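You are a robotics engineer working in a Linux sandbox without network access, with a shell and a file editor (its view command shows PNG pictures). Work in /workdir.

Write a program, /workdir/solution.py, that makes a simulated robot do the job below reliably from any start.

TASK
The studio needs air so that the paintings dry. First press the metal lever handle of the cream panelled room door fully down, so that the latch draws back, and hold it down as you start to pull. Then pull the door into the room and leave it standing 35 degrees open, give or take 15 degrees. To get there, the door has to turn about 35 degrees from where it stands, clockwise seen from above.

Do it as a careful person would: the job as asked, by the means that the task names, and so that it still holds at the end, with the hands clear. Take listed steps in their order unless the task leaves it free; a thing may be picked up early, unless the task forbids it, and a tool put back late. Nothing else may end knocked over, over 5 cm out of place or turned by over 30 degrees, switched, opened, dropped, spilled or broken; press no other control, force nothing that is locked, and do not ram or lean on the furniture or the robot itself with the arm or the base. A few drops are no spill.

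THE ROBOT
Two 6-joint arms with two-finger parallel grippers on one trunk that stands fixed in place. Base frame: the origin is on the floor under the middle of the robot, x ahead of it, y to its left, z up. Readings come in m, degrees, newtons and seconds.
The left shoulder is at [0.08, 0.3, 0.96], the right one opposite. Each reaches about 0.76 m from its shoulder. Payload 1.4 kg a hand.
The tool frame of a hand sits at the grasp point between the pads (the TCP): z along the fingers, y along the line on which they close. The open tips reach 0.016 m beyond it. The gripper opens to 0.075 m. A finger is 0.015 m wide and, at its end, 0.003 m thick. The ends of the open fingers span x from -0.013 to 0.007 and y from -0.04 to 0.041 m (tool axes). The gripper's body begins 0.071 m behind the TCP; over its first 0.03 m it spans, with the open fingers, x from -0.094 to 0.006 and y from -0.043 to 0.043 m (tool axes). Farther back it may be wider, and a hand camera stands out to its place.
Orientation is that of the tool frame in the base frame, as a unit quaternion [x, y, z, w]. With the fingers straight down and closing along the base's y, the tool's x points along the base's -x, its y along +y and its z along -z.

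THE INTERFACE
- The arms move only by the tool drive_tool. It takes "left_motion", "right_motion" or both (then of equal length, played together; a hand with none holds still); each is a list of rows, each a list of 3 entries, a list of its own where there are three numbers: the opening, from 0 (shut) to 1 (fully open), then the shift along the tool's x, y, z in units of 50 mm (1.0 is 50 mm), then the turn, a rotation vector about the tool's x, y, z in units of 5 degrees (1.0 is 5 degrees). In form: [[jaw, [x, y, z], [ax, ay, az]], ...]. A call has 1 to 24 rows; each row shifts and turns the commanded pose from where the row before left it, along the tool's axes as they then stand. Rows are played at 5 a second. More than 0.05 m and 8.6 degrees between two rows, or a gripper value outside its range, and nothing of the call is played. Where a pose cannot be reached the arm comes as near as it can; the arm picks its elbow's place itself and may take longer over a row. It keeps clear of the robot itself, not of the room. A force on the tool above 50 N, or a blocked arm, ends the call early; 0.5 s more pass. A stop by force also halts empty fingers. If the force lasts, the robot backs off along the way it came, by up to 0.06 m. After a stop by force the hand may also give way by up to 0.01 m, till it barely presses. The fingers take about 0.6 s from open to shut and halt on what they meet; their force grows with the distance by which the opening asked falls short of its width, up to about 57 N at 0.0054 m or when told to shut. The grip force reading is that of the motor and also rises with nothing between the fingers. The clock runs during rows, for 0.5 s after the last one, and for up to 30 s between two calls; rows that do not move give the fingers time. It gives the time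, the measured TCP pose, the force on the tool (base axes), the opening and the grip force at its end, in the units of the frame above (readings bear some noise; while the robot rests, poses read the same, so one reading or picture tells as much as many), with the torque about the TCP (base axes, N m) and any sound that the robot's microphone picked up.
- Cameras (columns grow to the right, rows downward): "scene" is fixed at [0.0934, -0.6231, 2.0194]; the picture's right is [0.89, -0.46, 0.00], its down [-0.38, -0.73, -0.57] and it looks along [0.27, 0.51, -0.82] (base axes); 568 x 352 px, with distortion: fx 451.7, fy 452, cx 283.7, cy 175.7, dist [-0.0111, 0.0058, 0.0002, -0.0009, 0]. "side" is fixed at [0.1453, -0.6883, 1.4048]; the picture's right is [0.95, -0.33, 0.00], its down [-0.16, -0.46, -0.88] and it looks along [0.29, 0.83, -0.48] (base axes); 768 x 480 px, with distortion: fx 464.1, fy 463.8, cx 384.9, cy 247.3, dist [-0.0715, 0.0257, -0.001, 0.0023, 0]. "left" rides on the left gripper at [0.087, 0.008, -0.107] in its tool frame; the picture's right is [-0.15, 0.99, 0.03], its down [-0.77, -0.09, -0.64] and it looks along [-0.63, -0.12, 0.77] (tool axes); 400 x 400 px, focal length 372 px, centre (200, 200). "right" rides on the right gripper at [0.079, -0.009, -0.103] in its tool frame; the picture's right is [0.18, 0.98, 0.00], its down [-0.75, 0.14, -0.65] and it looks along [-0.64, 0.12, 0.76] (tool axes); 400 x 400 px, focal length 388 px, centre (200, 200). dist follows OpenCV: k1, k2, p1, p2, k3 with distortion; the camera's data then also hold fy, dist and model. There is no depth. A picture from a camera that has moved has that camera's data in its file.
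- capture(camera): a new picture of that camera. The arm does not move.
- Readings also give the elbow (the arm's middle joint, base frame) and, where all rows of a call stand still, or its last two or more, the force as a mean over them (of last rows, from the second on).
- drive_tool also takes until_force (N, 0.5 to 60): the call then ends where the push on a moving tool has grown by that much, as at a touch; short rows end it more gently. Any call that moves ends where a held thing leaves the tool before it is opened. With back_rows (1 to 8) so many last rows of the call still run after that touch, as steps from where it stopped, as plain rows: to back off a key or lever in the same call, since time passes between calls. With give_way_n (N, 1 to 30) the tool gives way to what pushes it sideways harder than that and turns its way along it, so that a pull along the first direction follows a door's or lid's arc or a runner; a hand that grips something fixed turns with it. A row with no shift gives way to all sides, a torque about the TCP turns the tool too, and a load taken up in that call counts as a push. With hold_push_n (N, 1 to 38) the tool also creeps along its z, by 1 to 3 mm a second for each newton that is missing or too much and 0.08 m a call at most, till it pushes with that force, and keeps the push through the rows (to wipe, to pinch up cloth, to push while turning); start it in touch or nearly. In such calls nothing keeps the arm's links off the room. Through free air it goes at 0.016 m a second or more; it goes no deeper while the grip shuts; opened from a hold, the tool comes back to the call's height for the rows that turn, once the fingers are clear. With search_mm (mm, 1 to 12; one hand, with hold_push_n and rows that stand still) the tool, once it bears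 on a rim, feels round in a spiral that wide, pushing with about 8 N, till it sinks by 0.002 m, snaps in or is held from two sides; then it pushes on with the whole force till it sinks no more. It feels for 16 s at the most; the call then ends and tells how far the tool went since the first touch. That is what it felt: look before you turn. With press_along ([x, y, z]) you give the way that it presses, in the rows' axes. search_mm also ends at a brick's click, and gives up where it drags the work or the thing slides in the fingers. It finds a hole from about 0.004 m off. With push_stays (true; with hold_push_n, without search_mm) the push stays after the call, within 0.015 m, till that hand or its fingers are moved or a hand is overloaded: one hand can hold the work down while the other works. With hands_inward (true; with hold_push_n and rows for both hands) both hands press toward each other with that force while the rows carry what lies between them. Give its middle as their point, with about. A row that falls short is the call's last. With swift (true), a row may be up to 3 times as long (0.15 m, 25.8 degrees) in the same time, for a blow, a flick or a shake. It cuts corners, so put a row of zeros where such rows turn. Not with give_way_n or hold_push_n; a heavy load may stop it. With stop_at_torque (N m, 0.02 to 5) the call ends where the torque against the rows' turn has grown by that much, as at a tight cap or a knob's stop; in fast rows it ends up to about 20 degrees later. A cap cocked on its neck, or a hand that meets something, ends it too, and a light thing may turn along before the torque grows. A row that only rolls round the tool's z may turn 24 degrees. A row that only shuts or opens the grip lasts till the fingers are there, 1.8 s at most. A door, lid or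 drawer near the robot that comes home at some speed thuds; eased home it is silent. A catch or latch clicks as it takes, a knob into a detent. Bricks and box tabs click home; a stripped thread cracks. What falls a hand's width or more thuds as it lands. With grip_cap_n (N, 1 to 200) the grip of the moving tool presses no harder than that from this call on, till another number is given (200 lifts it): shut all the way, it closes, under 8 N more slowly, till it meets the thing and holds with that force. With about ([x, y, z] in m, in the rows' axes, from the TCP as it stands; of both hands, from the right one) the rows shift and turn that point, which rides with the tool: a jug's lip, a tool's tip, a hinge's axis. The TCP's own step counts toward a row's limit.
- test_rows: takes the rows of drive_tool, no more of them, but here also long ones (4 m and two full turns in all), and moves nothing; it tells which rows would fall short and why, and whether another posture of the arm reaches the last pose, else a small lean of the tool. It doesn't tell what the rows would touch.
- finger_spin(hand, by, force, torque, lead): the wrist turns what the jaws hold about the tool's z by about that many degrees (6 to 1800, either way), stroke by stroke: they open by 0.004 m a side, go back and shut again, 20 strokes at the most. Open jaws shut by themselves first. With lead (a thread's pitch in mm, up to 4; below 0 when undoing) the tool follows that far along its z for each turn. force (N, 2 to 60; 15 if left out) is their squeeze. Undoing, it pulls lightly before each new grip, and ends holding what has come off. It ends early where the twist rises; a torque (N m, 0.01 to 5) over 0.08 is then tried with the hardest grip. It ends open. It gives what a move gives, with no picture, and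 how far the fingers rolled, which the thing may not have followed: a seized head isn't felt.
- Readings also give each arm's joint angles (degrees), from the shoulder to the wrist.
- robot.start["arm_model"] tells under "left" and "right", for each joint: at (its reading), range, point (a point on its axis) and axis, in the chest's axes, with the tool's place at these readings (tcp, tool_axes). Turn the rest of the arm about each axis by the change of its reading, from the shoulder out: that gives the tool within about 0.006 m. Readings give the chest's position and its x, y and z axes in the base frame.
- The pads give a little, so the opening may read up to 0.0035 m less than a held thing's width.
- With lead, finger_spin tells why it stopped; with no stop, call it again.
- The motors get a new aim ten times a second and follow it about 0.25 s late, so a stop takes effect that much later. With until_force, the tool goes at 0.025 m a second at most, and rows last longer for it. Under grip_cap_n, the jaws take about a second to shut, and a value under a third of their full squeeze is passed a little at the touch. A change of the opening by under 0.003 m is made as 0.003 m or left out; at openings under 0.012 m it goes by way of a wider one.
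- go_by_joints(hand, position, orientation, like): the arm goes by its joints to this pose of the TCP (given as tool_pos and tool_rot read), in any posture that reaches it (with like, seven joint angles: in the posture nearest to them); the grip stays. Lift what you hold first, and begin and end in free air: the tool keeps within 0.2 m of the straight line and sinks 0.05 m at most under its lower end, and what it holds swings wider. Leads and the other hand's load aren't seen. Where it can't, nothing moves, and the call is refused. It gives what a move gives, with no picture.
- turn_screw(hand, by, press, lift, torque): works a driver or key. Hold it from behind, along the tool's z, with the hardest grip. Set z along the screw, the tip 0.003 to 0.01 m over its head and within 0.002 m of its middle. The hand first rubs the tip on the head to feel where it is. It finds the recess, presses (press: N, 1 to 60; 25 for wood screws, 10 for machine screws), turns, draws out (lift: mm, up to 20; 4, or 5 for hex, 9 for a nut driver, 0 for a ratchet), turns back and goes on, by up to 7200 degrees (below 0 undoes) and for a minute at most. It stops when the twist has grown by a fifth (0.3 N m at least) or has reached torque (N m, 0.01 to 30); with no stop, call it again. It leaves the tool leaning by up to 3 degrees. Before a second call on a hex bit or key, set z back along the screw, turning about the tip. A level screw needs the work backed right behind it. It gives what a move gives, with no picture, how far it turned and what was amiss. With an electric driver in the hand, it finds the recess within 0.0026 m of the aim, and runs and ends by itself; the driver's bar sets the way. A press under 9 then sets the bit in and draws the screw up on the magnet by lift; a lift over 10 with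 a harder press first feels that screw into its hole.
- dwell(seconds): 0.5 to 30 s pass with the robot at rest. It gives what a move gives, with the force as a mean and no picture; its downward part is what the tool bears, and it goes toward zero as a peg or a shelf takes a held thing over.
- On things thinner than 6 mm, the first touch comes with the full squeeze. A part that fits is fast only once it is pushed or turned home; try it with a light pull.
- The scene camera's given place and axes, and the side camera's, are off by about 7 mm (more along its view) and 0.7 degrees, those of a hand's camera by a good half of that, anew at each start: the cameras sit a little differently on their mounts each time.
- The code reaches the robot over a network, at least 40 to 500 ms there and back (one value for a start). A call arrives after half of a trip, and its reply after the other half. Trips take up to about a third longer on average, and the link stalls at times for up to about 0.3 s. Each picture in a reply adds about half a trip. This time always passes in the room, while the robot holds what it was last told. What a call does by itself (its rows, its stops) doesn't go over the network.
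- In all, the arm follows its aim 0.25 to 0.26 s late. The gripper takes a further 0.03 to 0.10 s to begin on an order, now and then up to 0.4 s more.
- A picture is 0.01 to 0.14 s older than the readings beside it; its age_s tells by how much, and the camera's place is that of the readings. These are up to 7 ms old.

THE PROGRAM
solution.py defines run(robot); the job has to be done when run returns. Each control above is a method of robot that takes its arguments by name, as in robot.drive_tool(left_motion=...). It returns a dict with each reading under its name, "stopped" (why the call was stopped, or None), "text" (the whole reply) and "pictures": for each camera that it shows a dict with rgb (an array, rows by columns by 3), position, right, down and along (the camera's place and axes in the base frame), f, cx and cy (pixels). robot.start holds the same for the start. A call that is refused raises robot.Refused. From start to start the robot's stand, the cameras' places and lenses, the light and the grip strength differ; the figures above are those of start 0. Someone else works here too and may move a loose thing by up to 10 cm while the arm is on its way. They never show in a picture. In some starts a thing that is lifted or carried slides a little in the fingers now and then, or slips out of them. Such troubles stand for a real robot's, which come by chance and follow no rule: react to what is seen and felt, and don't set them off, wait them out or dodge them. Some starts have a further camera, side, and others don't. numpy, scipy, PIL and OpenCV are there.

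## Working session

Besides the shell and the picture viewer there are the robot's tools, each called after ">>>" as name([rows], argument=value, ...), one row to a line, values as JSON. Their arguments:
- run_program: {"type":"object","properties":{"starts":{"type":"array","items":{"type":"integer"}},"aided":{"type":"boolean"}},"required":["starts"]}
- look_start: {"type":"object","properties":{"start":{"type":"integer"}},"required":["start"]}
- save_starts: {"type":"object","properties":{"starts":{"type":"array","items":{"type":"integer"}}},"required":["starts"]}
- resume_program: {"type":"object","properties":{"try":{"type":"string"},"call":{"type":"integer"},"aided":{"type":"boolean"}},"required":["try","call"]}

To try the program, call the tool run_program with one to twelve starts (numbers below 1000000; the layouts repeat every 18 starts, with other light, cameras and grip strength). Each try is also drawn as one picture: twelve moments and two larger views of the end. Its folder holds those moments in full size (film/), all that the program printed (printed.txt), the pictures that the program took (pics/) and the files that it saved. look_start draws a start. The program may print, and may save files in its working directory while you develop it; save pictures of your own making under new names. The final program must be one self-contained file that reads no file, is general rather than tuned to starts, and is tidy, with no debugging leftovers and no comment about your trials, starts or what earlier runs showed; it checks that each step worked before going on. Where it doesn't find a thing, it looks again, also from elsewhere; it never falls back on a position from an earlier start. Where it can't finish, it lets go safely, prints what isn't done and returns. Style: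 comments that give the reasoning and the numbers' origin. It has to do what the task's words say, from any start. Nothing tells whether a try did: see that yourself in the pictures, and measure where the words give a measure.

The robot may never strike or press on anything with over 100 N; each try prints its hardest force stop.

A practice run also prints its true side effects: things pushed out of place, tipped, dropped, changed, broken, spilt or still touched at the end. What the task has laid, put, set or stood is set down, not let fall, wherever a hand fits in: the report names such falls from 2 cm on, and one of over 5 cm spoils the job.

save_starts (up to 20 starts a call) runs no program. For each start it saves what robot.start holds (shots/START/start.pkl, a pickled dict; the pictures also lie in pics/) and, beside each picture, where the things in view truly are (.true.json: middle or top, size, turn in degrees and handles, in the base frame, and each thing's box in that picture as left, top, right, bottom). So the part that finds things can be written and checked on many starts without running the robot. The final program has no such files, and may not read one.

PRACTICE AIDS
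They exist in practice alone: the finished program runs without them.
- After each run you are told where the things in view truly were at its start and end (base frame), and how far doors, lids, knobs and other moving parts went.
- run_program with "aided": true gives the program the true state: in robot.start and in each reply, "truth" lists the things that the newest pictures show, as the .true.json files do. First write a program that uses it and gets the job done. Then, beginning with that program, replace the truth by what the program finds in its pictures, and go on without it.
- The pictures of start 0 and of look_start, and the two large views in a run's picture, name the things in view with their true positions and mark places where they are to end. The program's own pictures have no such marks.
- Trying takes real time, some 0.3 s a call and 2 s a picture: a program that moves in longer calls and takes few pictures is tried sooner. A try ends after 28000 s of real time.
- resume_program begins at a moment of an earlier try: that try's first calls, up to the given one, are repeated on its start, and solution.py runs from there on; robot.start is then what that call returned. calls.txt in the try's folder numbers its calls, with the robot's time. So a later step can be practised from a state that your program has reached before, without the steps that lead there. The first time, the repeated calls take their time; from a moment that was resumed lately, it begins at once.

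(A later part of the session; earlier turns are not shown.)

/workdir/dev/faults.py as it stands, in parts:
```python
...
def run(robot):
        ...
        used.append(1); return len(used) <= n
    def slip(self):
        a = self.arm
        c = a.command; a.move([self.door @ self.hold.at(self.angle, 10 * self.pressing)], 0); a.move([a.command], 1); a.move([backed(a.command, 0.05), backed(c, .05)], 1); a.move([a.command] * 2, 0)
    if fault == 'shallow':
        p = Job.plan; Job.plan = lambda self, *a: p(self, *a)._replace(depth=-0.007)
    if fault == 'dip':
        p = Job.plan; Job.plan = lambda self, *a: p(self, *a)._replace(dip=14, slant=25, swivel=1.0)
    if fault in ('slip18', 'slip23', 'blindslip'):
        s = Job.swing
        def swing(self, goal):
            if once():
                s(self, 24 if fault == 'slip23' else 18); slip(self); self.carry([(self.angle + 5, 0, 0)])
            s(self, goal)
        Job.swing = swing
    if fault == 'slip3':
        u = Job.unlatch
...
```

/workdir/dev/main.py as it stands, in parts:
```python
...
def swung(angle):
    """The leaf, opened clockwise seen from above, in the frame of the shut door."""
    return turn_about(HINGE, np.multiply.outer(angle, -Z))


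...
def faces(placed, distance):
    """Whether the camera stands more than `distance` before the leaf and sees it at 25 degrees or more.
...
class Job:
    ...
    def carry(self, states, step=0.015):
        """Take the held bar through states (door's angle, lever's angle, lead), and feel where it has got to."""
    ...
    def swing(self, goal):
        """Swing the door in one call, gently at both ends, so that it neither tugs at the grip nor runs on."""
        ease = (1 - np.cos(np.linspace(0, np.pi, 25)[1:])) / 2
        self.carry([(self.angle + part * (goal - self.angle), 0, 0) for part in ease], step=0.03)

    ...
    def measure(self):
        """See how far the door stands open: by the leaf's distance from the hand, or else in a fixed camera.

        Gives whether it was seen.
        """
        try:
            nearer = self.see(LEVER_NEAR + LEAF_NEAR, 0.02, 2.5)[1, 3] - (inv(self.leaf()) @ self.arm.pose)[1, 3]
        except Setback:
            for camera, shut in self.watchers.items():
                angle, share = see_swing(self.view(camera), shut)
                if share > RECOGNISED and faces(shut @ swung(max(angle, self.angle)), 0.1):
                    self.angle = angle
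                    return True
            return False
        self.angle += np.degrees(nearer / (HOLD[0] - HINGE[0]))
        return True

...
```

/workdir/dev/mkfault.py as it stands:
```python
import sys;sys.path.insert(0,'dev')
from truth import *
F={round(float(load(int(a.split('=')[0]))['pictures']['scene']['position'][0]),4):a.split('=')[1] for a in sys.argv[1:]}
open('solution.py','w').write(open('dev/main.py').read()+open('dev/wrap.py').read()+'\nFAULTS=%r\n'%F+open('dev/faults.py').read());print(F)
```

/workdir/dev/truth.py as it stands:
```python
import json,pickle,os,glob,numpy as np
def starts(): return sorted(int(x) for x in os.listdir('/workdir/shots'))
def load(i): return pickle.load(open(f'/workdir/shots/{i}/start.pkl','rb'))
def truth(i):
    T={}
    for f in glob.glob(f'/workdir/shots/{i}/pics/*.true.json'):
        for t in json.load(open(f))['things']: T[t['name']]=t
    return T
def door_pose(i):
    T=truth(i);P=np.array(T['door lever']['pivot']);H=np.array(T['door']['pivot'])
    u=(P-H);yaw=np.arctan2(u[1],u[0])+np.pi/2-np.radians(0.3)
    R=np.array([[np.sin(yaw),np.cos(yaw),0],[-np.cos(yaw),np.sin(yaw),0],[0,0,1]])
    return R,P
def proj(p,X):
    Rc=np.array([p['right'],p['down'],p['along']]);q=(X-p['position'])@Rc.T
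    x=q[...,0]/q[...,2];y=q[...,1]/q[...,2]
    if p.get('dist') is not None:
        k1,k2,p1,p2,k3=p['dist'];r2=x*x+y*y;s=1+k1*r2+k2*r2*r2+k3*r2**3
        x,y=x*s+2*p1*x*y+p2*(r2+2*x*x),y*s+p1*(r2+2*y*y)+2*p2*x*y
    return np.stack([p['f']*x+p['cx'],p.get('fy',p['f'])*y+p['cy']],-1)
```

>>> run_program(starts=[25,27,24,17,18], aided=true)

```text
start 25: the program ran to its end; ended at 114 s after 41 calls; force stops 0; side effects: none; picture: runs/017_start25/film.png
truly, at the start (base frame, m): door lever middle [0.837, -0.035, 1.023], turned to -0.0 degrees (shut 0.0, open 40.0); door middle [0.816, 0.253, 1.002], turned to 0.0 degrees (shut 0.0, open 100.0)
truly, at the end (base frame, m): door lever middle [0.437, 0.045, 1.023], turned to -0.0 degrees (shut 0.0, open 40.0); door middle [0.584, 0.293, 1.002], turned to 34.8 degrees (shut 0.0, open 100.0)
truly, parts that move: door lever turns from 0 (shut) to 40 (open) degrees: -0 at the start, -0 to 40 on the way, -0 at the end; door turns from 0 (shut) to 100 (open) degrees: 0 at the start, 0 to 34.8 on the way, 34.8 at the end
FAULT slip23
  find: share 0.69 [ 809.9  -79.3 1025.8] [-85.9]
  find: share 0.78 [ 823.6  -74.4 1027.3] [-85.7]
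  plan left [30.0, 6.0, 0.003, 0.4, 35.0] 1.4s
  plan left [30.0, 6.0, 0.003, 0.4, 35.0] 1.2s
  see: tcp [-116.9 -160.5   13.2] vs expected [ 7.4  3.3 -5.2] [ 0.1  0.1 -2.2] share 0.67
  plan left [30.0, 6.0, -0.003, 0.4, 35.0] 1.8s
  see: tcp [-113.9 -103.     8.4] vs expected [-1.  -1.1  0.9] [-0.2  0.4  0. ] share 0.66
  plan left [30.0, 6.0, -0.003, 0.4, 35.0] 1.8s
  see: tcp [-91.6 -62.3   6.5] vs expected [ 0.7 -0.1 -0.6] [-0.1  0.3  0.1] share 0.62
  plan left [30.0, 6.0, -0.003, 0.4, 35.0] 1.9s
  see: tcp [-88.  -60.6   0.5] vs expected [-0.6  0.3  2.2] [ 0.4 -0.4  0.1] share 0.68
  state [ 0. 40. 12.] felt lever 37.8 door 0.0 true [40.0, -0.0] o 0.0164
  state [ 0. 40. 18.] felt lever 37.3 door 0.0 true [40.0, -0.0] o 0.0176
  see: tcp [-65.9 -59.  -53.6] vs expected [-0.9 -3.4  3.3] [ 0.6 -0.4  0.9] share 0.71
  SEEN lever 39.3 true [40.0, -0.0]
  state [ 2. 40. 18.] felt lever 38.1 door 1.9 true [40.0, 1.8] o 0.0181
  state [10. 40. 18.] felt lever 39.3 door 9.9 true [40.0, 9.7] o 0.0181
  state [10.  0.  0.] felt lever 1.3 door 10.0 true [1.0, 9.7] o 0.0158
  state [24.  0.  0.] felt lever 1.1 door 23.7 true [-0.0, 23.4] o 0.0158
Setback: the bar slipped out of the fingers.
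  see: tcp [-136.6 -202.7   19.8] vs expected [ -1.1  -3.8 -62.1] [ 0.8 -4.8  1.1] share 0.74
  plan left [15.0, 6.0, 0.015, 0.2, 35.0] 0.0s
  see: tcp [-106.2 -189.6   15.6] vs expected [ 3.4  7.  -2.8] [0.5 0.1 0.6] share 0.75
  plan left [15.0, 6.0, 0.015, 0.2, 35.0] 0.0s
  see: tcp [-102.5 -112.3   -2.4] vs expected [-1.7 -4.  -3.1] [-0.7  1.4 -0.3] share 0.7
  plan left [15.0, 6.0, 0.015, 0.2, 35.0] 0.0s
  see: tcp [-87.3 -41.5  -0.2] vs expected [1.8 0.6 3.5] [-0.4  0.2  0.3] share 0.57
  plan left [15.0, 6.0, 0.015, 0.2, 35.0] 0.0s
  see: tcp [-84.  -36.5  -2.5] vs expected [-1.   0.2  5.9] [ 0.6 -1.9 -0.2] share 0.73
  state [35.  0.  0.] felt lever 0.2 door 34.8 true [0.8, 34.8] o 0.0145
  see: tcp [-109.4 -131.6   10.3] vs expected [-1.2 -1.5 -8.8] [-0.8  1.4 -0.2] share 0.64
Done: the door stands 34 degrees open and the hands are clear.

start 27: the program ran to its end; ended at 101 s after 41 calls; force stops 0; side effects: none; picture: runs/017_start27/film.png
truly, at the start (base frame, m): door lever middle [0.76, 0.08, 1.013], turned to -0.0 degrees (shut 0.0, open 40.0); door middle [0.544, 0.271, 0.991], turned to 0.0 degrees (shut 0.0, open 100.0)
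truly, at the end (base frame, m): door lever middle [0.437, -0.137, 1.013], turned to -0.0 degrees (shut 0.0, open 40.0); door middle [0.362, 0.142, 0.991], turned to 33.2 degrees (shut 0.0, open 100.0)
truly, parts that move: door lever turns from 0 (shut) to 40 (open) degrees: -0 at the start, -0 to 40 on the way, -0 at the end; door turns from 0 (shut) to 100 (open) degrees: 0 at the start, 0 to 33.2 on the way, 33.2 at the end
FAULT slip18
  find: share 0.69 [ 777.2   18.2 1023.2] [-40.7]
  find: share 0.27 [ 773.6   36.  1014.3] [-41.8]
  plan right [15.0, 6.0, 0.015, 1.0, 35.0] 0.1s
  plan right [15.0, 6.0, 0.015, 1.0, 35.0] 0.1s
  see: tcp [ -61.7 -175.4   22.8] vs expected [-17.6   7.  -18.8] [1.  0.2 5.3] share 0.68
  plan right [15.0, 6.0, 0.015, 0.6, 35.0] 0.1s
  see: tcp [-100.9 -108.9   10.9] vs expected [-0.9 -2.9 -0.6] [ 0.6  1.5 -0.8] share 0.68
  plan right [15.0, 6.0, 0.015, 0.6, 35.0] 0.1s
  see: tcp [-84.4 -49.2   1.1] vs expected [-1.1 -3.1 -2.9] [-1.1  1.5 -0.1] share 0.63
  plan right [15.0, 6.0, 0.015, 0.6, 35.0] 0.1s
  see: tcp [-85.6 -44.7  -0.4] vs expected [1.1 0.4 1.3] [ 0.8 -0.5 -0.4] share 0.78
  state [ 0. 40. 12.] felt lever 39.4 door 0.1 true [40.0, 0.0] o 0.0146
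  state [ 0. 40. 18.] felt lever 40.0 door 0.1 true [40.0, 0.0] o 0.0151
  see: tcp [-63.6 -42.3 -53.9] vs expected [0.5 0.3 2.4] [-1.  -0.1  1.3] share 0.73
  SEEN lever 40.1 true [40.0, 0.0]
  state [ 2. 40. 18.] felt lever 39.6 door 1.7 true [40.0, 1.7] o 0.0154
  state [10. 40. 18.] felt lever 41.2 door 9.4 true [40.0, 9.2] o 0.0156
  state [10.  0.  0.] felt lever 0.4 door 9.7 true [-0.0, 9.6] o 0.0143
  state [18.  0.  0.] felt lever 0.6 door 17.4 true [-0.0, 17.2] o 0.0144
Setback: the bar slipped out of the fingers.
  see: tcp [-100.8 -172.9   22. ] vs expected [  2.8   1.5 -43. ] [ 2.5 -6.   1.5] share 0.62
  plan right [15.0, 14.0, 0.015, 1.0, 35.0] 0.1s
  see: tcp [-104.9 -199.    28.6] vs expected [  1.9  -0.6 -16. ] [-0.4 -1.9  0.1] share 0.63
  plan right [15.0, 6.0, 0.015, 1.0, 35.0] 0.1s
  see: tcp [ -97.6 -111.1   -0.6] vs expected [-4.3 -3.2 -0. ] [-0.7  1.3 -0.5] share 0.6
  plan right [15.0, 6.0, 0.015, 1.0, 35.0] 0.1s
  see: tcp [-91. -45.   1.] vs expected [2. 1. 1.] [0.2 0.3 0.1] share 0.63
  plan right [15.0, 6.0, 0.015, 1.0, 35.0] 0.1s
  see: tcp [-89.3 -44.   -2.1] vs expected [ 0.6 -0.1  0.8] [-0.1 -0.2  0.1] share 0.66
  state [35.  0.  0.] felt lever -0.4 door 34.7 true [-0.0, 33.1] o 0.0142
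  see: tcp [ -95.7 -138.2   17.9] vs expected [-0.4  2.9 -3.6] [ 0.2 -1.2 -0.3] share 0.64
Done: the door stands 34 degrees open and the hands are clear.

start 24: the program ran to its end; ended at 99 s after 41 calls; force stops 0; side effects: none; picture: runs/017_start24/film.png
truly, at the start (base frame, m): door lever middle [0.769, 0.055, 1.011], turned to -0.0 degrees (shut 0.0, open 40.0); door middle [0.573, 0.267, 0.989], turned to 0.0 degrees (shut 0.0, open 100.0)
truly, at the end (base frame, m): door lever middle [0.445, -0.125, 1.011], turned to -0.0 degrees (shut 0.0, open 40.0); door middle [0.389, 0.158, 0.989], turned to 31.6 degrees (shut 0.0, open 100.0)
truly, parts that move: door lever turns from 0 (shut) to 40 (open) degrees: -0 at the start, -0 to 40 on the way, -0 at the end; door turns from 0 (shut) to 100 (open) degrees: 0 at the start, 0 to 31.6 on the way, 31.6 at the end
FAULT slip23
  find: share 0.72 [ 786.6    4.6 1017.6] [-47.5]
  find: share 0.65 [ 787.3   10.2 1009.1] [-47.5]
  plan right [15.0, 6.0, 0.015, 0.8, 35.0] 0.1s
  plan right [15.0, 6.0, 0.015, 0.8, 35.0] 0.1s
  see: tcp [ -64.7 -146.6    5.7] vs expected [-13.8  -7.3  12.6] [ 3.7 -0.5  0.5] share 0.75
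  plan right [15.0, 10.0, 0.015, 0.8, 35.0] 0.1s
  see: tcp [ -98.9 -105.3   -6.1] vs expected [-1.8 -6.2  2.2] [ 0.5  0.9 -2.1] share 0.68
  plan right [15.0, 10.0, 0.015, 0.8, 35.0] 0.1s
  see: tcp [-83.  -47.2   2.3] vs expected [-2.  -1.4 -0.5] [-0.8  0.8 -0.3] share 0.67
  plan right [15.0, 14.0, 0.015, 0.8, 35.0] 0.2s
  see: tcp [-87.9 -45.9  -2.6] vs expected [ 2.3 -0.1 -1.2] [ 0.6 -0.7 -0.3] share 0.77
  state [ 0. 40. 12.] felt lever 38.5 door 0.1 true [40.0, -0.0] o 0.0163
  state [ 0. 40. 18.] felt lever 39.3 door 0.1 true [40.0, -0.0] o 0.0185
  see: tcp [-63.  -39.4 -57.7] vs expected [-2.4 -1.8  8.1] [-1.1  0.7 -0.8] share 0.77
  SEEN lever 40.8 true [40.0, -0.0]
  state [ 2. 40. 18.] felt lever 38.9 door 1.5 true [40.0, 1.4] o 0.019
  state [10. 40. 18.] felt lever 40.3 door 9.3 true [40.0, 9.1] o 0.0194
  state [10.  0.  0.] felt lever 1.9 door 9.9 true [2.5, 9.8] o 0.0154
  state [24.  0.  0.] felt lever 0.7 door 23.6 true [1.4, 23.5] o 0.0151
  ! ['swing'] heard: thud
Setback: the bar slipped out of the fingers.
  see: tcp [ -94.3 -187.    23.3] vs expected [ 21.6  -8.6 -53.1] [ 0.7 -5.6  1. ] share 0.7
  plan right [0.0, 10.0, 0.015, 0.6, 32.0] 0.9s
  see: tcp [ -70.3 -181.3   27.8] vs expected [1.8 5.9 1.2] [ 0.1 -0.6  1.7] share 0.73
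  plan right [0.0, 14.0, 0.015, 1.0, 35.0] 0.6s
  see: tcp [ -88.1 -109.     2.7] vs expected [-1.6 -3.5 -0.1] [ 0.   0.1 -1.7] share 0.64
  plan right [0.0, 10.0, 0.015, 0.6, 32.0] 1.1s
  see: tcp [-94.2 -48.4  -8.4] vs expected [ 3.2 -1.2 -2.1] [-1.4  1.3 -1. ] share 0.56
  plan right [0.0, 10.0, 0.015, 0.6, 32.0] 1.0s
  see: tcp [-90.5 -43.1  -1.4] vs expected [-0.8  0.4  1. ] [-0.  -0.1  0.1] share 0.66
  state [32.  0.  0.] felt lever -0.3 door 31.7 true [0.2, 31.6] o 0.0146
  see: tcp [ -84.3 -133.5   18.5] vs expected [-3.1  3.3  0.2] [ 0.1 -1.7 -1.2] share 0.7
Done: the door stands 32 degrees open and the hands are clear.

start 17: the program ran to its end; ended at 100 s after 36 calls; force stops 1, the hardest at 64 N; side effects: none; picture: runs/017_start17/film.png
truly, at the start (base frame, m): door lever middle [0.791, 0.128, 1.017], turned to -0.0 degrees (shut 0.0, open 40.0); door middle [0.576, 0.32, 0.995], turned to 0.0 degrees (shut 0.0, open 100.0)
truly, at the end (base frame, m): door lever middle [0.452, -0.092, 1.017], turned to -0.0 degrees (shut 0.0, open 40.0); door middle [0.384, 0.188, 0.995], turned to 34.6 degrees (shut 0.0, open 100.0)
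truly, parts that move: door lever turns from 0 (shut) to 40 (open) degrees: -0 at the start, -0 to 40 on the way, -0 at the end; door turns from 0 (shut) to 100 (open) degrees: 0 at the start, 0 to 34.6 on the way, 34.6 at the end
FAULT latched
  find: share 0.75 [ 809.9   82.9 1014.8] [-41.5]
  find: share 0.70 [ 811.6   88.4 1020.7] [-41.8]
  plan right [20.0, 3.0, 0.007, 0.8, 35.0] 1.0s
  plan right [20.0, 3.0, 0.007, 0.8, 35.0] 0.9s
  see: tcp [ -78.3 -152.8   -3.1] vs expected [ -8.1 -10.5   7.9] [ 1.  -1.1 -1.8] share 0.77
  plan right [20.0, 3.0, 0.015, 0.6, 35.0] 0.2s
  see: tcp [-105.3 -110.2    5.5] vs expected [-2.8 -0.4 -2.8] [ 0.2  0.6 -0.7] share 0.69
  plan right [25.0, 6.0, 0.013, 0.8, 35.0] 0.4s
  see: tcp [-80.7 -49.8   4.3] vs expected [-1.6 -1.5 -0.7] [-0.2  1.1  0.5] share 0.69
  plan right [25.0, 6.0, 0.013, 0.8, 35.0] 0.3s
  see: tcp [-81.5 -48.1  -0.9] vs expected [-0.9 -0.6  0.4] [-0.1 -0.   0.1] share 0.65
  ! ['press'] stopped in row 9 (right hand): the force on the tool passed its limit at 64 N (the readings are from after the stop); the commanded pose is now the measured one
Setback: the right arm did not finish a move (stopped in row 9 (right hand): the force on the tool passed its limit at 64 N (the readings are from after the stop); the commanded pose is now the measured one).
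  see: tcp [-118.8 -129.6   -7.1] vs expected [ 3.   1.1 -1.5] [ 0.4 -2.1 -0.6] share 0.74
  plan right [20.0, 3.0, 0.015, 0.8, 35.0] 0.2s
  see: tcp [-119.6 -181.6    9.5] vs expected [7.3 3.7 1.8] [ 0.5 -2.1 -0. ] share 0.79
  plan right [20.0, 3.0, 0.015, 0.6, 35.0] 0.2s
  see: tcp [-100.2 -108.1    8.5] vs expected [-4.2  0.4  0.4] [0.6 0.  0.1] share 0.74
  plan right [25.0, 6.0, 0.015, 0.8, 35.0] 0.2s
  see: tcp [-80.6 -48.2   4.3] vs expected [-0.6 -3.  -0.9] [-0.6  0.5 -0.4] share 0.66
  plan right [20.0, 3.0, 0.015, 0.8, 35.0] 0.2s
  see: tcp [-92.1 -42.9  -1.5] vs expected [5.  0.5 0.8] [0.3 0.1 0. ] share 0.76
  state [ 0.3 40.  12. ] felt lever 40.7 door 0.3 true [39.1, 0.3] o 0.0154
  state [ 0.3 40.  18. ] felt lever 41.4 door 0.3 true [40.0, 0.2] o 0.0162
  see: tcp [-67.5 -38.1 -59.8] vs expected [-6.6  0.4  7.4] [ 0.6 -0.3  0.2] share 0.77
  SEEN lever 40.4 true [40.0, 0.2]
  state [ 2.3 40.  18. ] felt lever 41.2 door 2.1 true [40.0, 2.1] o 0.0165
  state [10. 40. 18.] felt lever 42.4 door 9.5 true [40.0, 9.4] o 0.0174
  ! ['ease_up'] heard: thud
  state [10.  0.  0.] felt lever 0.8 door 9.7 true [-0.0, 9.7] o 0.0151
  state [35.  0.  0.] felt lever 1.6 door 34.7 true [-0.0, 34.6] o 0.0148
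  see: tcp [ -80.5 -134.5   14.3] vs expected [-6.6  1.6 -3.4] [-1.4 -0.5 -0.9] share 0.78
Done: the door stands 34 degrees open and the hands are clear.

start 18: the program ran to its end; ended at 102 s after 37 calls; force stops 1, the hardest at 52 N; side effects: none; picture: runs/017_start18/film.png
truly, at the start (base frame, m): door lever middle [0.805, 0.114, 1.024], turned to -0.0 degrees (shut 0.0, open 40.0); door middle [0.594, 0.311, 1.002], turned to 0.0 degrees (shut 0.0, open 100.0)
truly, at the end (base frame, m): door lever middle [0.468, -0.096, 1.024], turned to -0.0 degrees (shut 0.0, open 40.0); door middle [0.403, 0.185, 1.002], turned to 33.9 degrees (shut 0.0, open 100.0)
truly, parts that move: door lever turns from 0 (shut) to 40 (open) degrees: -0 at the start, -0 to 40 on the way, -0 at the end; door turns from 0 (shut) to 100 (open) degrees: 0 at the start, 0 to 33.9 on the way, 33.9 at the end
21.1   69.9 1026.7] [-43.]
  find: share 0.69 [ 820.8   78.9 1018.5] [-43.]
  plan right [25.0, 3.0, 0.003, 0.8, 35.0] 1.2s
  plan right [25.0, 3.0, 0.003, 0.8, 35.0] 1.2s
  see: tcp [-103.5 -167.2   12.1] vs expected [ 5.9  4.9 -8.4] [-0.7 -1.5  0.2] share 0.72
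  plan right [25.0, 3.0, -0.005, 0.8, 35.0] 1.9s
  see: tcp [-112.3 -104.5    7.2] vs expected [ 2.1 -0.1 -0. ] [-0.4  0.1  0.4] share 0.71
  plan right [25.0, 3.0, -0.005, 0.8, 35.0] 1.9s
  see: tcp [-97.1 -63.4  10.8] vs expected [ 1.3 -0.7 -1.2] [-0.2  1.1  0.6] share 0.68
  plan right [25.0, 3.0, -0.005, 0.8, 35.0] 2.0s
  see: tcp [-92.3 -62.8  -4.9] vs expected [-0.8 -1.9  1.1] [ 0.3  0.1 -0.4] share 0.67
  ! ['press'] stopped in row 8 (right hand): the force on the tool passed its limit at 52 N (the readings are from after the stop); the commanded pose is now the measured one
Setback: the right arm did not finish a move (stopped in row 8 (right hand): the force on the tool passed its limit at 52 N (the readings are from after the stop); the commanded pose is now the measured one).
  see: tcp [-127.8 -144.7   -9.4] vs expected [0.7 2.6 0.6] [ 0.2 -2.1 -0. ] share 0.73
  plan right [25.0, 3.0, -0.001, 0.8, 35.0] 1.4s
  see: tcp [-129.6 -181.8    7.9] vs expected [ 3.8  4.4 -1. ] [ 0.3 -2.1 -0.2] share 0.73
  plan right [25.0, 3.0, -0.003, 0.8, 35.0] 1.7s
  see: tcp [-105.9 -106.2    6.4] vs expected [-3.2 -1.5  1.4] [-0.3 -0.   0.1] share 0.71
  plan right [25.0, 3.0, -0.003, 0.8, 35.0] 1.7s
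  see: tcp [-91.2 -62.2   7.2] vs expected [ 0.2 -1.6 -0.3] [0.1 0.2 0.1] share 0.72
  plan right [25.0, 3.0, -0.003, 0.8, 35.0] 1.7s
  see: tcp [-86.  -66.2  -3.4] vs expected [-4.  -1.3 -0.8] [-0.1  1.9 -0.2] share 0.66
  state [ 0.3 40.  12. ] felt lever 38.1 door 0.2 true [36.9, 0.2] o 0.0166
  state [ 0.3 40.  18. ] felt lever 40.2 door 0.2 true [40.0, 0.2] o 0.0173
  state [ 0.3 40.  24. ] felt lever 40.1 door 0.3 true [40.0, 0.2] o 0.0187
  see: tcp [-62.  -61.1 -56.8] vs expected [-0.9 -1.   6. ] [ 2.9 -2.9  0.6] share 0.71
  SEEN lever 40.7 true [40.0, 0.2]
  state [ 2.3 40.  24. ] felt lever 40.7 door 2.1 true [40.0, 2.0] o 0.0191
  state [10. 40. 24.] felt lever 41.9 door 9.6 true [40.0, 9.3] o 0.0195
  state [10.  0.  0.] felt lever 1.9 door 9.8 true [-0.0, 9.3] o 0.0156
  state [35.  0.  0.] felt lever 3.5 door 34.6 true [-0.0, 33.9] o 0.0158
  see: tcp [ -82.8 -166.9   25.8] vs expected [ 5.   7.9 -9.9] [ 0.1 -1.9  1.5] share 0.71
Done: the door stands 34 degrees open and the hands are clear.
```

```bash
cd /workdir && python - <<'EOF'
def rep(a,b):
    global s
    assert s.count(a)==1,(s.count(a),a)
    s=s.replace(a,b)
s=open('dev/main.py').read()
rep("faces(shut @ swung(max(angle, self.angle)), 0.1)","faces(shut @ swung(angle), 0.1)")
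rep('''        """See how far the door stands open: by the leaf's distance from the hand, or else in a fixed camera.

        Gives whether it was seen.
''','''        """See how far the door stands open, and give whether it was seen.

        The leaf's distance from the hand tells it. Where the handle is not before the hand, as after
        a slip, the fixed cameras search the whole swing.
''')
open('dev/main.py','w').write(s)
s=open('dev/faults.py').read()
rep("if fault in ('slip18', 'slip23', 'blindslip'):","if fault in ('slip18', 'slip23', 'blindslip', 'slipfar'):")
rep("s(self, 24 if fault == 'slip23' else 18); slip(self); self.carry([(self.angle + 5, 0, 0)])","s(self, {'slip23': 24, 'slipfar': 13}.get(fault, 18)); slip(self); self.carry([(a, 0, 0) for a in np.linspace(self.angle + 5, goal if fault == 'slipfar' else self.angle + 5, 5)])")
open('dev/faults.py','w').write(s)
EOF
python dev/mkfault.py 8=slipfar 9=slipfar 7=slipfar 30=slipfar
```

```text
{0.6218: 'slipfar', 0.4792: 'slipfar', 0.2422: 'slipfar', 0.2731: 'slipfar'}
```

>>> run_program(starts=[8,9,7,30], aided=true)

```text
start 8: the program ran to its end; ended at 104 s after 42 calls; force stops 0; side effects: none; picture: runs/018_start8/film.png
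truly, at the start (base frame, m): door lever middle [0.8, 0.121, 1.024], turned to -0.0 degrees (shut 0.0, open 40.0); door middle [0.58, 0.308, 1.002], turned to 0.0 degrees (shut 0.0, open 100.0)
truly, at the end (base frame, m): door lever middle [0.472, -0.106, 1.024], turned to -0.0 degrees (shut 0.0, open 40.0); door middle [0.394, 0.172, 1.002], turned to 34.1 degrees (shut 0.0, open 100.0)
truly, parts that move: door lever turns from 0 (shut) to 40 (open) degrees: -0 at the start, -0 to 40 on the way, -0 at the end; door turns from 0 (shut) to 100 (open) degrees: 0 at the start, 0 to 34.1 on the way, 34.1 at the end
FAULT slipfar
  find: share 0.67 [ 816.1   82.  1015.8] [-39.8]
  find: share 0.47 [ 812.7   72.7 1027. ] [-40.6]
  plan right [20.0, 3.0, 0.003, 0.6, 35.0] 1.2s
  plan right [20.0, 3.0, 0.003, 0.6, 35.0] 1.2s
  see: tcp [ -85.2 -157.8  -11. ] vs expected [  1.2 -19.9   2.4] [ 2.1  2.6 -2.8] share 0.72
  plan right [25.0, 6.0, 0.005, 0.8, 35.0] 1.1s
  see: tcp [-105.3 -103.6    3.3] vs expected [-2.3 -4.1  3.9] [-0.4  1.6 -1.8] share 0.68
  plan right [20.0, 6.0, 0.007, 0.8, 35.0] 1.0s
  see: tcp [-95.  -51.7   6.1] vs expected [ 4.5  0.2 -0.4] [0.  0.2 0.3] share 0.68
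  plan right [20.0, 6.0, 0.007, 0.8, 35.0] 0.9s
  see: tcp [-89.4 -52.4  -0.3] vs expected [-0.1 -0.3 -0.2] [ 0.6  0.4 -0.1] share 0.69
  state [ 0. 40. 12.] felt lever 39.1 door -0.0 true [40.0, -0.0] o 0.0166
  state [ 0. 40. 18.] felt lever 39.2 door -0.0 true [40.0, -0.0] o 0.018
  see: tcp [-67.9 -45.8 -56.5] vs expected [-4.6 -1.4  9. ] [-0.7 -0.7  0.3] share 0.68
  SEEN lever 39.5 true [40.0, -0.0]
  state [ 2. 40. 18.] felt lever 39.4 door 1.8 true [40.0, 1.7] o 0.0184
  state [10. 40. 18.] felt lever 40.8 door 9.7 true [40.0, 9.4] o 0.0191
  ! ['ease_up'] heard: thud
  state [10.  0.  0.] felt lever 1.5 door 9.9 true [0.3, 9.7] o 0.0158
  state [13.  0.  0.] felt lever 1.4 door 12.7 true [-0.0, 12.6] o 0.0158
Setback: the bar slipped out of the fingers.
  see: tcp [ -24.8 -139.1   22.7] vs expected [-62.2  -1.1  -6.1] [-0.4 -2.3 -0.5] share 0.41
  swing: 12.7 share 0.71
  plan right [15.0, 6.0, 0.015, 0.8, 35.0] 0.0s
  see: tcp [-102.9 -191.    13. ] vs expected [ 0.4  2.9 -2.2] [-0.8 -1.7  0.4] share 0.74
  plan right [15.0, 6.0, 0.015, 0.8, 35.0] 0.0s
  see: tcp [ -97.6 -107.9    8.4] vs expected [-4.2 -0.3  1.7] [ 0.1  0.9 -0.5] share 0.69
  plan right [15.0, 6.0, 0.015, 0.8, 35.0] 0.1s
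  see: tcp [-86.7 -44.3   1.6] vs expected [ 1.2 -0.5  0.9] [-0.1  0.2  0.1] share 0.68
  plan right [15.0, 6.0, 0.015, 0.8, 35.0] 0.0s
  see: tcp [-85.4 -44.2  -1. ] vs expected [0.4 0.1 0.2] [ 0.4  0.3 -0.2] share 0.67
  state [35.  0.  0.] felt lever 0.6 door 34.6 true [-0.0, 34.1] o 0.0148
  see: tcp [ -97.9 -142.3   11.6] vs expected [ 4.   0.9 -6.6] [-1.  -1.9 -1.2] share 0.78
Done: the door stands 34 degrees open and the hands are clear.

start 9: the program ran to its end; ended at 105 s after 42 calls; force stops 0; side effects: none; picture: runs/018_start9/film.png
truly, at the start (base frame, m): door lever middle [0.76, 0.08, 1.013], turned to -0.0 degrees (shut 0.0, open 40.0); door middle [0.544, 0.271, 0.991], turned to 0.0 degrees (shut 0.0, open 100.0)
truly, at the end (base frame, m): door lever middle [0.423, -0.141, 1.013], turned to -0.0 degrees (shut 0.0, open 40.0); door middle [0.353, 0.139, 0.991], turned to 34.4 degrees (shut 0.0, open 100.0)
truly, parts that move: door lever turns from 0 (shut) to 40 (open) degrees: -0 at the start, -0 to 40 on the way, -0 at the end; door turns from 0 (shut) to 100 (open) degrees: 0 at the start, 0 to 34.4 on the way, 34.4 at the end
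FAULT slipfar
  find: share 0.75 [ 775.3   39.5 1018.8] [-41.3]
  find: share 0.68 [ 780.4   40.5 1013.6] [-41.6]
  plan right [15.0, 6.0, 0.015, 0.6, 35.0] 0.1s
  plan right [15.0, 6.0, 0.015, 0.6, 35.0] 0.1s
  see: tcp [ -70.6 -165.2   15.3] vs expected [-8.3  1.9 -6.9] [ 1.2 -0.4  5.1] share 0.69
  plan right [15.0, 6.0, 0.015, 0.6, 35.0] 0.1s
  see: tcp [-103.  -109.3    8.3] vs expected [ 0.3 -1.9 -1.3] [ 0.3  1.  -0.8] share 0.68
  plan right [15.0, 6.0, 0.015, 0.6, 35.0] 0.1s
  see: tcp [-84.  -47.8   2.3] vs expected [-1.  -1.3 -1.2] [-0.3  1.1  0.3] share 0.66
  plan right [15.0, 6.0, 0.015, 0.6, 35.0] 0.1s
  see: tcp [-85.1 -44.1  -1.9] vs expected [1.3 0.5 1.5] [ 0.8 -0.7 -0.3] share 0.77
  state [ 0. 40. 12.] felt lever 41.7 door 0.2 true [40.0, 0.1] o 0.0141
  state [ 0. 40. 18.] felt lever 42.2 door 0.1 true [40.0, 0.1] o 0.0147
  see: tcp [-60.6 -37.7 -54.7] vs expected [-1.9  2.8  7. ] [-0.2 -0.9  0.5] share 0.82
  SEEN lever 40.6 true [40.0, 0.1]
  state [ 2. 40. 18.] felt lever 41.8 door 1.9 true [40.0, 1.8] o 0.015
  state [10. 40. 18.] felt lever 43.5 door 9.6 true [40.0, 9.5] o 0.0152
  ! ['ease_up'] heard: thud
  state [10.  0.  0.] felt lever 0.7 door 9.9 true [0.0, 9.9] o 0.0139
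  state [13.  0.  0.] felt lever 0.6 door 12.6 true [-0.0, 12.6] o 0.0139
Setback: the bar slipped out of the fingers.
  see: tcp [ -22.9 -139.5   22.7] vs expected [-63.   -0.5 -13. ] [-1.2 -2.8 -0.3] share 0.36
  swing: 12.6 share 0.75
  plan right [15.0, 6.0, 0.015, 1.0, 35.0] 0.1s
  see: tcp [-105.3 -189.8   14.2] vs expected [ 1.8  4.8 -1.6] [-0.1 -0.7  0.5] share 0.63
  plan right [15.0, 6.0, 0.015, 0.8, 35.0] 0.1s
  see: tcp [ -98.8 -108.8    1.6] vs expected [-3.  -3.1  0.5] [-0.4  0.5 -0.8] share 0.59
  plan right [15.0, 6.0, 0.015, 1.0, 35.0] 0.1s
  see: tcp [-87.6 -47.5   0.5] vs expected [ 1.  -1.2 -2. ] [-0.4  1.1  0.1] share 0.61
  plan right [15.0, 6.0, 0.015, 1.0, 35.0] 0.1s
  see: tcp [-84.7 -45.7  -3.2] vs expected [ 0.  -0.3 -0.1] [-0.1 -0.1 -0. ] share 0.6
  state [35.  0.  0.] felt lever -0.3 door 34.6 true [-0.0, 34.4] o 0.0141
  see: tcp [ -83.8 -140.    20. ] vs expected [ 0.7  5.1 -3.6] [ 0.1 -1.3  0. ] share 0.71
Done: the door stands 34 degrees open and the hands are clear.

start 7: the program ran to its end; ended at 120 s after 43 calls; force stops 0; side effects: none; picture: runs/018_start7/film.png
truly, at the start (base frame, m): door lever middle [0.837, -0.035, 1.023], turned to -0.0 degrees (shut 0.0, open 40.0); door middle [0.816, 0.253, 1.002], turned to 0.0 degrees (shut 0.0, open 100.0)
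truly, at the end (base frame, m): door lever middle [0.437, 0.045, 1.023], turned to -0.0 degrees (shut 0.0, open 40.0); door middle [0.584, 0.293, 1.002], turned to 34.9 degrees (shut 0.0, open 100.0)
truly, parts that move: door lever turns from 0 (shut) to 40 (open) degrees: -0 at the start, -0 to 40 on the way, -0 at the end; door turns from 0 (shut) to 100 (open) degrees: 0 at the start, 0 to 34.9 on the way, 34.9 at the end
FAULT slipfar
  find: share 0.73 [ 828.3  -68.2 1021.7] [-85.4]
  find: share 0.69 [ 825.6  -77.1 1017.9] [-85.8]
  plan left [30.0, 6.0, 0.001, 0.4, 35.0] 1.6s
  plan left [30.0, 6.0, 0.001, 0.4, 35.0] 1.3s
  see: tcp [-118.4 -154.2   10.4] vs expected [ 9.2 -0.1  1.6] [-1.   1.  -1.8] share 0.7
  plan left [30.0, 6.0, 0.001, 0.4, 35.0] 1.4s
  see: tcp [-111.9 -104.5    8.9] vs expected [-2.1 -1.5  1. ] [-0.2 -0.1 -0. ] share 0.67
  plan left [30.0, 6.0, 0.001, 0.4, 35.0] 1.6s
  see: tcp [-91.  -60.1   5.7] vs expected [ 1.   0.3 -1. ] [0.  0.3 0.2] share 0.66
  plan left [30.0, 6.0, 0.001, 0.4, 35.0] 1.4s
  see: tcp [-87.3 -58.1   1.5] vs expected [-0.5  0.5  1.2] [ 0.6 -0.1  0.2] share 0.71
  state [ 0. 40. 12.] felt lever 38.0 door 0.1 true [36.9, 0.1] o 0.0173
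  state [ 0. 40. 18.] felt lever 40.5 door 0.1 true [40.0, 0.1] o 0.018
  state [ 0. 40. 24.] felt lever 40.5 door -0.1 true [40.0, 0.0] o 0.0201
  see: tcp [-64.6 -52.9 -53. ] vs expected [-1.6  0.5  7. ] [ 0.3 -1.3  0.3] share 0.74
  SEEN lever 40.0 true [40.0, 0.0]
  state [ 2. 40. 24.] felt lever 41.3 door 1.9 true [40.0, 1.9] o 0.0203
  state [10. 40. 24.] felt lever 42.3 door 9.9 true [40.0, 9.9] o 0.0206
  state [10.  0.  0.] felt lever 1.0 door 9.9 true [-0.0, 9.9] o 0.0158
  state [13.  0.  0.] felt lever 1.2 door 12.8 true [-0.0, 12.8] o 0.0158
Setback: the bar slipped out of the fingers.
  see: tcp [ -53.1 -181.9    6.4] vs expected [-66.  -24.5 -16.4] [ 1.1 -3.1  0.6] share 0.12
  swing: 12.7 share 0.74
  plan left [15.0, 6.0, 0.015, 0.2, 35.0] 0.0s
  see: tcp [-105.6 -185.9   16.3] vs expected [2.3 4.3 2.2] [ 0.1 -1.   0.1] share 0.7
  plan left [15.0, 6.0, 0.015, 0.2, 35.0] 0.0s
  see: tcp [ -98.5 -113.8    1.2] vs expected [-5.2 -3.8 -2.9] [-1.   1.8 -0.3] share 0.71
  plan left [15.0, 6.0, 0.015, 0.2, 35.0] 0.0s
  see: tcp [-86.5 -47.5   2.2] vs expected [ 2.1  0.7 -1. ] [-0.4  0.4  0.1] share 0.68
  plan left [15.0, 6.0, 0.015, 0.2, 35.0] 0.0s
  see: tcp [-84.1 -43.9  -0.6] vs expected [0.2 0.5 2.4] [ 1.  -0.9  0.3] share 0.68
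  state [35.  0.  0.] felt lever 0.5 door 34.9 true [-0.0, 34.9] o 0.0145
  see: tcp [-105.9 -138.1   16.2] vs expected [-1.9 -1.5 -7.8] [-0.9  0.8 -0.3] share 0.71
Done: the door stands 34 degrees open and the hands are clear.

start 30: the program ran to its end; ended at 114 s after 42 calls; force stops 0; side effects: none; picture: runs/018_start30/film.png
truly, at the start (base frame, m): door lever middle [0.779, 0.116, 1.011], turned to -0.0 degrees (shut 0.0, open 40.0); door middle [0.571, 0.315, 0.99], turned to 0.0 degrees (shut 0.0, open 100.0)
truly, at the end (base frame, m): door lever middle [0.436, -0.092, 1.011], turned to -0.0 degrees (shut 0.0, open 40.0); door middle [0.376, 0.19, 0.99], turned to 34.2 degrees (shut 0.0, open 100.0)
truly, parts that move: door lever turns from 0 (shut) to 40 (open) degrees: -0 at the start, -0 to 40 on the way, -0 at the end; door turns from 0 (shut) to 100 (open) degrees: 0 at the start, 0 to 34.2 on the way, 34.2 at the end
FAULT slipfar
  find: share 0.73 [ 790.8   70.4 1024.4] [-43.7]
  find: share 0.68 [ 788.6   80.1 1014.7] [-42.9]
  plan right [15.0, 6.0, 0.015, 0.6, 35.0] 0.1s
  plan right [15.0, 6.0, 0.015, 0.6, 35.0] 0.1s
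  see: tcp [ -87.6 -172.5   31.7] vs expected [  6.   19.4 -15.3] [-1.3 -0.3 -1.2] share 0.75
  plan right [20.0, 3.0, 0.011, 0.8, 35.0] 0.6s
  see: tcp [-106.1 -107.     5.2] vs expected [-0.1 -0.9 -0. ] [-0.9  0.6  0.4] share 0.7
  plan right [20.0, 3.0, 0.011, 0.8, 35.0] 0.6s
  see: tcp [-87.  -49.5   7. ] vs expected [-0.4 -0.6 -0.7] [-0.3  1.   0.4] share 0.72
  plan right [20.0, 3.0, 0.011, 0.8, 35.0] 0.6s
  see: tcp [-84.5 -48.3  -0.1] vs expected [ 0.4 -0.5  1.1] [ 0.5 -0.3 -0.2] share 0.74
  state [ 0. 40. 12.] felt lever 39.1 door -0.0 true [39.4, 0.2] o 0.0152
  state [ 0. 40. 18.] felt lever 39.9 door -0.1 true [40.0, 0.1] o 0.0164
  see: tcp [-63.7 -45.3 -54.5] vs expected [ 0.2 -0.6  3.4] [ 0.4 -2.2  0.7] share 0.73
  SEEN lever 40.3 true [40.0, 0.1]
  state [ 2. 40. 18.] felt lever 39.9 door 1.8 true [40.0, 2.0] o 0.0167
  state [10. 40. 18.] felt lever 42.4 door 9.7 true [40.0, 9.7] o 0.017
  state [10.  0.  0.] felt lever 1.6 door 9.9 true [-0.0, 9.8] o 0.0146
  state [13.  0.  0.] felt lever 1.5 door 12.7 true [-0.0, 12.5] o 0.0146
Setback: the bar slipped out of the fingers.
  see: tcp [ -22.7 -146.3   23.9] vs expected [-57.3  -2.4 -17.7] [ 0.1 -1.2  1.2] share 0.39
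  swing: 12.3 share 0.76
  plan right [15.0, 6.0, 0.015, 1.0, 35.0] 0.1s
  see: tcp [-104.8 -188.5   12.9] vs expected [ 1.7  2.8 -0.2] [-0.7 -0.3 -0.3] share 0.76
  plan right [15.0, 6.0, 0.015, 1.0, 35.0] 0.1s
  see: tcp [-101.  -107.     7.7] vs expected [-1.4  0.3  1.6] [-0.   0.2  0.5] share 0.73
  plan right [15.0, 6.0, 0.015, 1.0, 35.0] 0.1s
  see: tcp [-90.6 -45.7   1.8] vs expected [ 3.3  0.3 -1.2] [-0.1  0.9  0.2] share 0.71
  plan right [15.0, 6.0, 0.015, 1.0, 35.0] 0.1s
  see: tcp [-88.4 -44.2  -1.6] vs expected [0.8 0.3 1.5] [ 0.3 -1.   0. ] share 0.71
  state [35.  0.  0.] felt lever 0.1 door 34.6 true [-0.0, 34.2] o 0.0146
  see: tcp [ -88.9 -143.    17.1] vs expected [ 2.3 -2.4 -6.8] [-0.4 -0.9  0.1] share 0.72
Done: the door stands 34 degrees open and the hands are clear.
```

```bash
cd /workdir && cp dev/main.py solution.py && awk 'length>120{print FILENAME": "FNR": "length}' solution.py; python -m pyflakes solution.py 2>&1 | head; grep -n -i -E "open\(|pickle|truth|trial|earlier|debug|start [0-9]" solution.py; diff dev/main_v1.py solution.py
```

```text
python3.13: No module named pyflakes
269a270,278
> def faces(placed, distance):
>     """Whether the camera stands more than `distance` before the leaf and sees it at 25 degrees or more.
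> 
>     Seen edge on, the whole model would collapse onto any one line of the picture.
>     """
>     eye = inv(placed)[..., :3, 3]
>     return -eye[..., 1] > np.maximum(distance, 0.45 * np.abs(eye[..., 0]))
> 
> 
285,287c294
<     # Seen edge on, the whole model would collapse onto any one line of the picture.
<     eye = inv(place(guesses))[:, :3, 3]
<     guesses = guesses[(eye[:, 1] < -0.3) & (eye[:, 1] < -0.45 * np.abs(eye[:, 0]))]
---
>     guesses = guesses[faces(place(guesses), 0.3)]
428,430c435,438
<     def go_to(self, goal):
<         joints = self.solve(goal)
<         if joints is None:
---
>     def go_to(self, goals):
>         """Go through free air to the first of these poses that is within reach."""
>         goal = next(filter(self.reaches, goals), None)
>         if goal is None:
431a440
>         joints = self.solve(goal)
449a459
> SHALLOWEST = -0.01  # at this depth of grip the bar's axis still lies 6 mm within the fingertips
531a542,550
>     def follows(self, hold, spare):
>         """Whether the arm can take this hold and, if need be, follow the lever down, with `spare` reach left.
> 
>         A straight arm is a toggle: its joints no longer yield along its length, so a few
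>         millimetres of error would press hard on the door.
>         """
>         down = [hold.at(hold.angle, LEVER_TRAVEL, LEAD + LEAD_STEP)] if hold.angle < UNLATCHED else []
>         return self.arm.reaches(*(self.door @ backed(hand, -spare) for hand in down + [hold.at(hold.angle)]))
> 
541c560
<         arm, door, angle = self.arm, self.door, self.angle
---
>         arm, door = self.arm, self.door
543c562,564
<             holds = {(slant, dip): Hold(on_bar(slant, dip, depth) @ self.bias, depth, angle, 0.0)
---
>             # Where reach is scarce, grip and elbow share it: 8 mm to spare bend the elbow by 20 degrees, 2 mm by 11.
>             spare = np.interp(depth, (SHALLOWEST, 0.015), (0.002, 0.008))
>             holds = {(slant, dip): Hold(on_bar(slant, dip, depth) @ self.bias, depth, self.angle, 0.0)
545,546c566
<             holds = {key: hold for key, hold in holds.items()
<                      if arm.reaches(door @ hold.at(angle, LEVER_TRAVEL, LEAD + LEAD_STEP), door @ hold.at(angle))}
---
>             holds = {key: hold for key, hold in holds.items() if self.follows(hold, spare)}
593c613
<         arm.go_to(self.aim(grip.slant - turn, grip.dip, -distance))
---
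>         arm.go_to([self.aim(grip.slant - part * turn, grip.dip, -distance) for part in (1, 0.5, 0)])
608,609c628
<         # The bar's axis has to lie 6 mm within the fingertips, and the grip as far within the bar's end.
<         if depth < -0.01 or abs(backed(hand, depth)[0, 3] - HOLD[0]) > 0.02:
---
>         if depth < SHALLOWEST or abs(backed(hand, depth)[0, 3] - HOLD[0]) > 0.02:  # 6 mm within the bar's end
625a645,646
>         if not self.follows(self.hold, 0.0):
>             raise Setback("the grip is too deep for the arm to follow the lever down")
628c649
<         self.carry(np.linspace((angle, 0, 0), (angle, LEVER_TRAVEL, LEAD), 17)[1:])
---
>         self.carry(np.linspace((angle, 0, 0), (angle, LEVER_TRAVEL, LEAD), 25)[1:])
641c662,666
<         """Start the pull with the lever held down: slowly and only 2 degrees (22 mm), in case the latch still holds."""
---
>         """Start the pull with the lever held down.
> 
>         The first 2 degrees (22 mm) go at 0.01 m a second: should the latch still hold, the arm's
>         stop on force then comes only 2.5 mm late.
>         """
643c668
<         self.carry([(angle + 1, LEVER_TRAVEL, lead), (angle + 2, LEVER_TRAVEL, lead)], step=0.004)
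---
>         self.carry([(angle + 1, LEVER_TRAVEL, lead), (angle + 2, LEVER_TRAVEL, lead)], step=0.002)
657c682
<         """Swing the door in one call of 24 rows, gently at both ends, so that it neither tugs at the grip nor runs on."""
---
>         """Swing the door in one call, gently at both ends, so that it neither tugs at the grip nor runs on."""
678c703
<         """See how far the door stands open: in a fixed camera, or else by the leaf's distance from the hand.
---
>         """See how far the door stands open, and give whether it was seen.
680c705,706
<         Gives whether it was seen.
---
>         The leaf's distance from the hand tells it. Where the handle is not before the hand, as after
>         a slip, the fixed cameras search the whole swing.
682,686d707
<         for camera, shut in self.watchers.items():
<             angle, share = see_swing(self.view(camera), shut)
<             if share > RECOGNISED:
<                 self.angle = angle
<                 return True
689a711,715
>             for camera, shut in self.watchers.items():
>                 angle, share = see_swing(self.view(camera), shut)
>                 if share > RECOGNISED and faces(shut @ swung(angle), 0.1):
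>                     self.angle = angle
>                     return True
```

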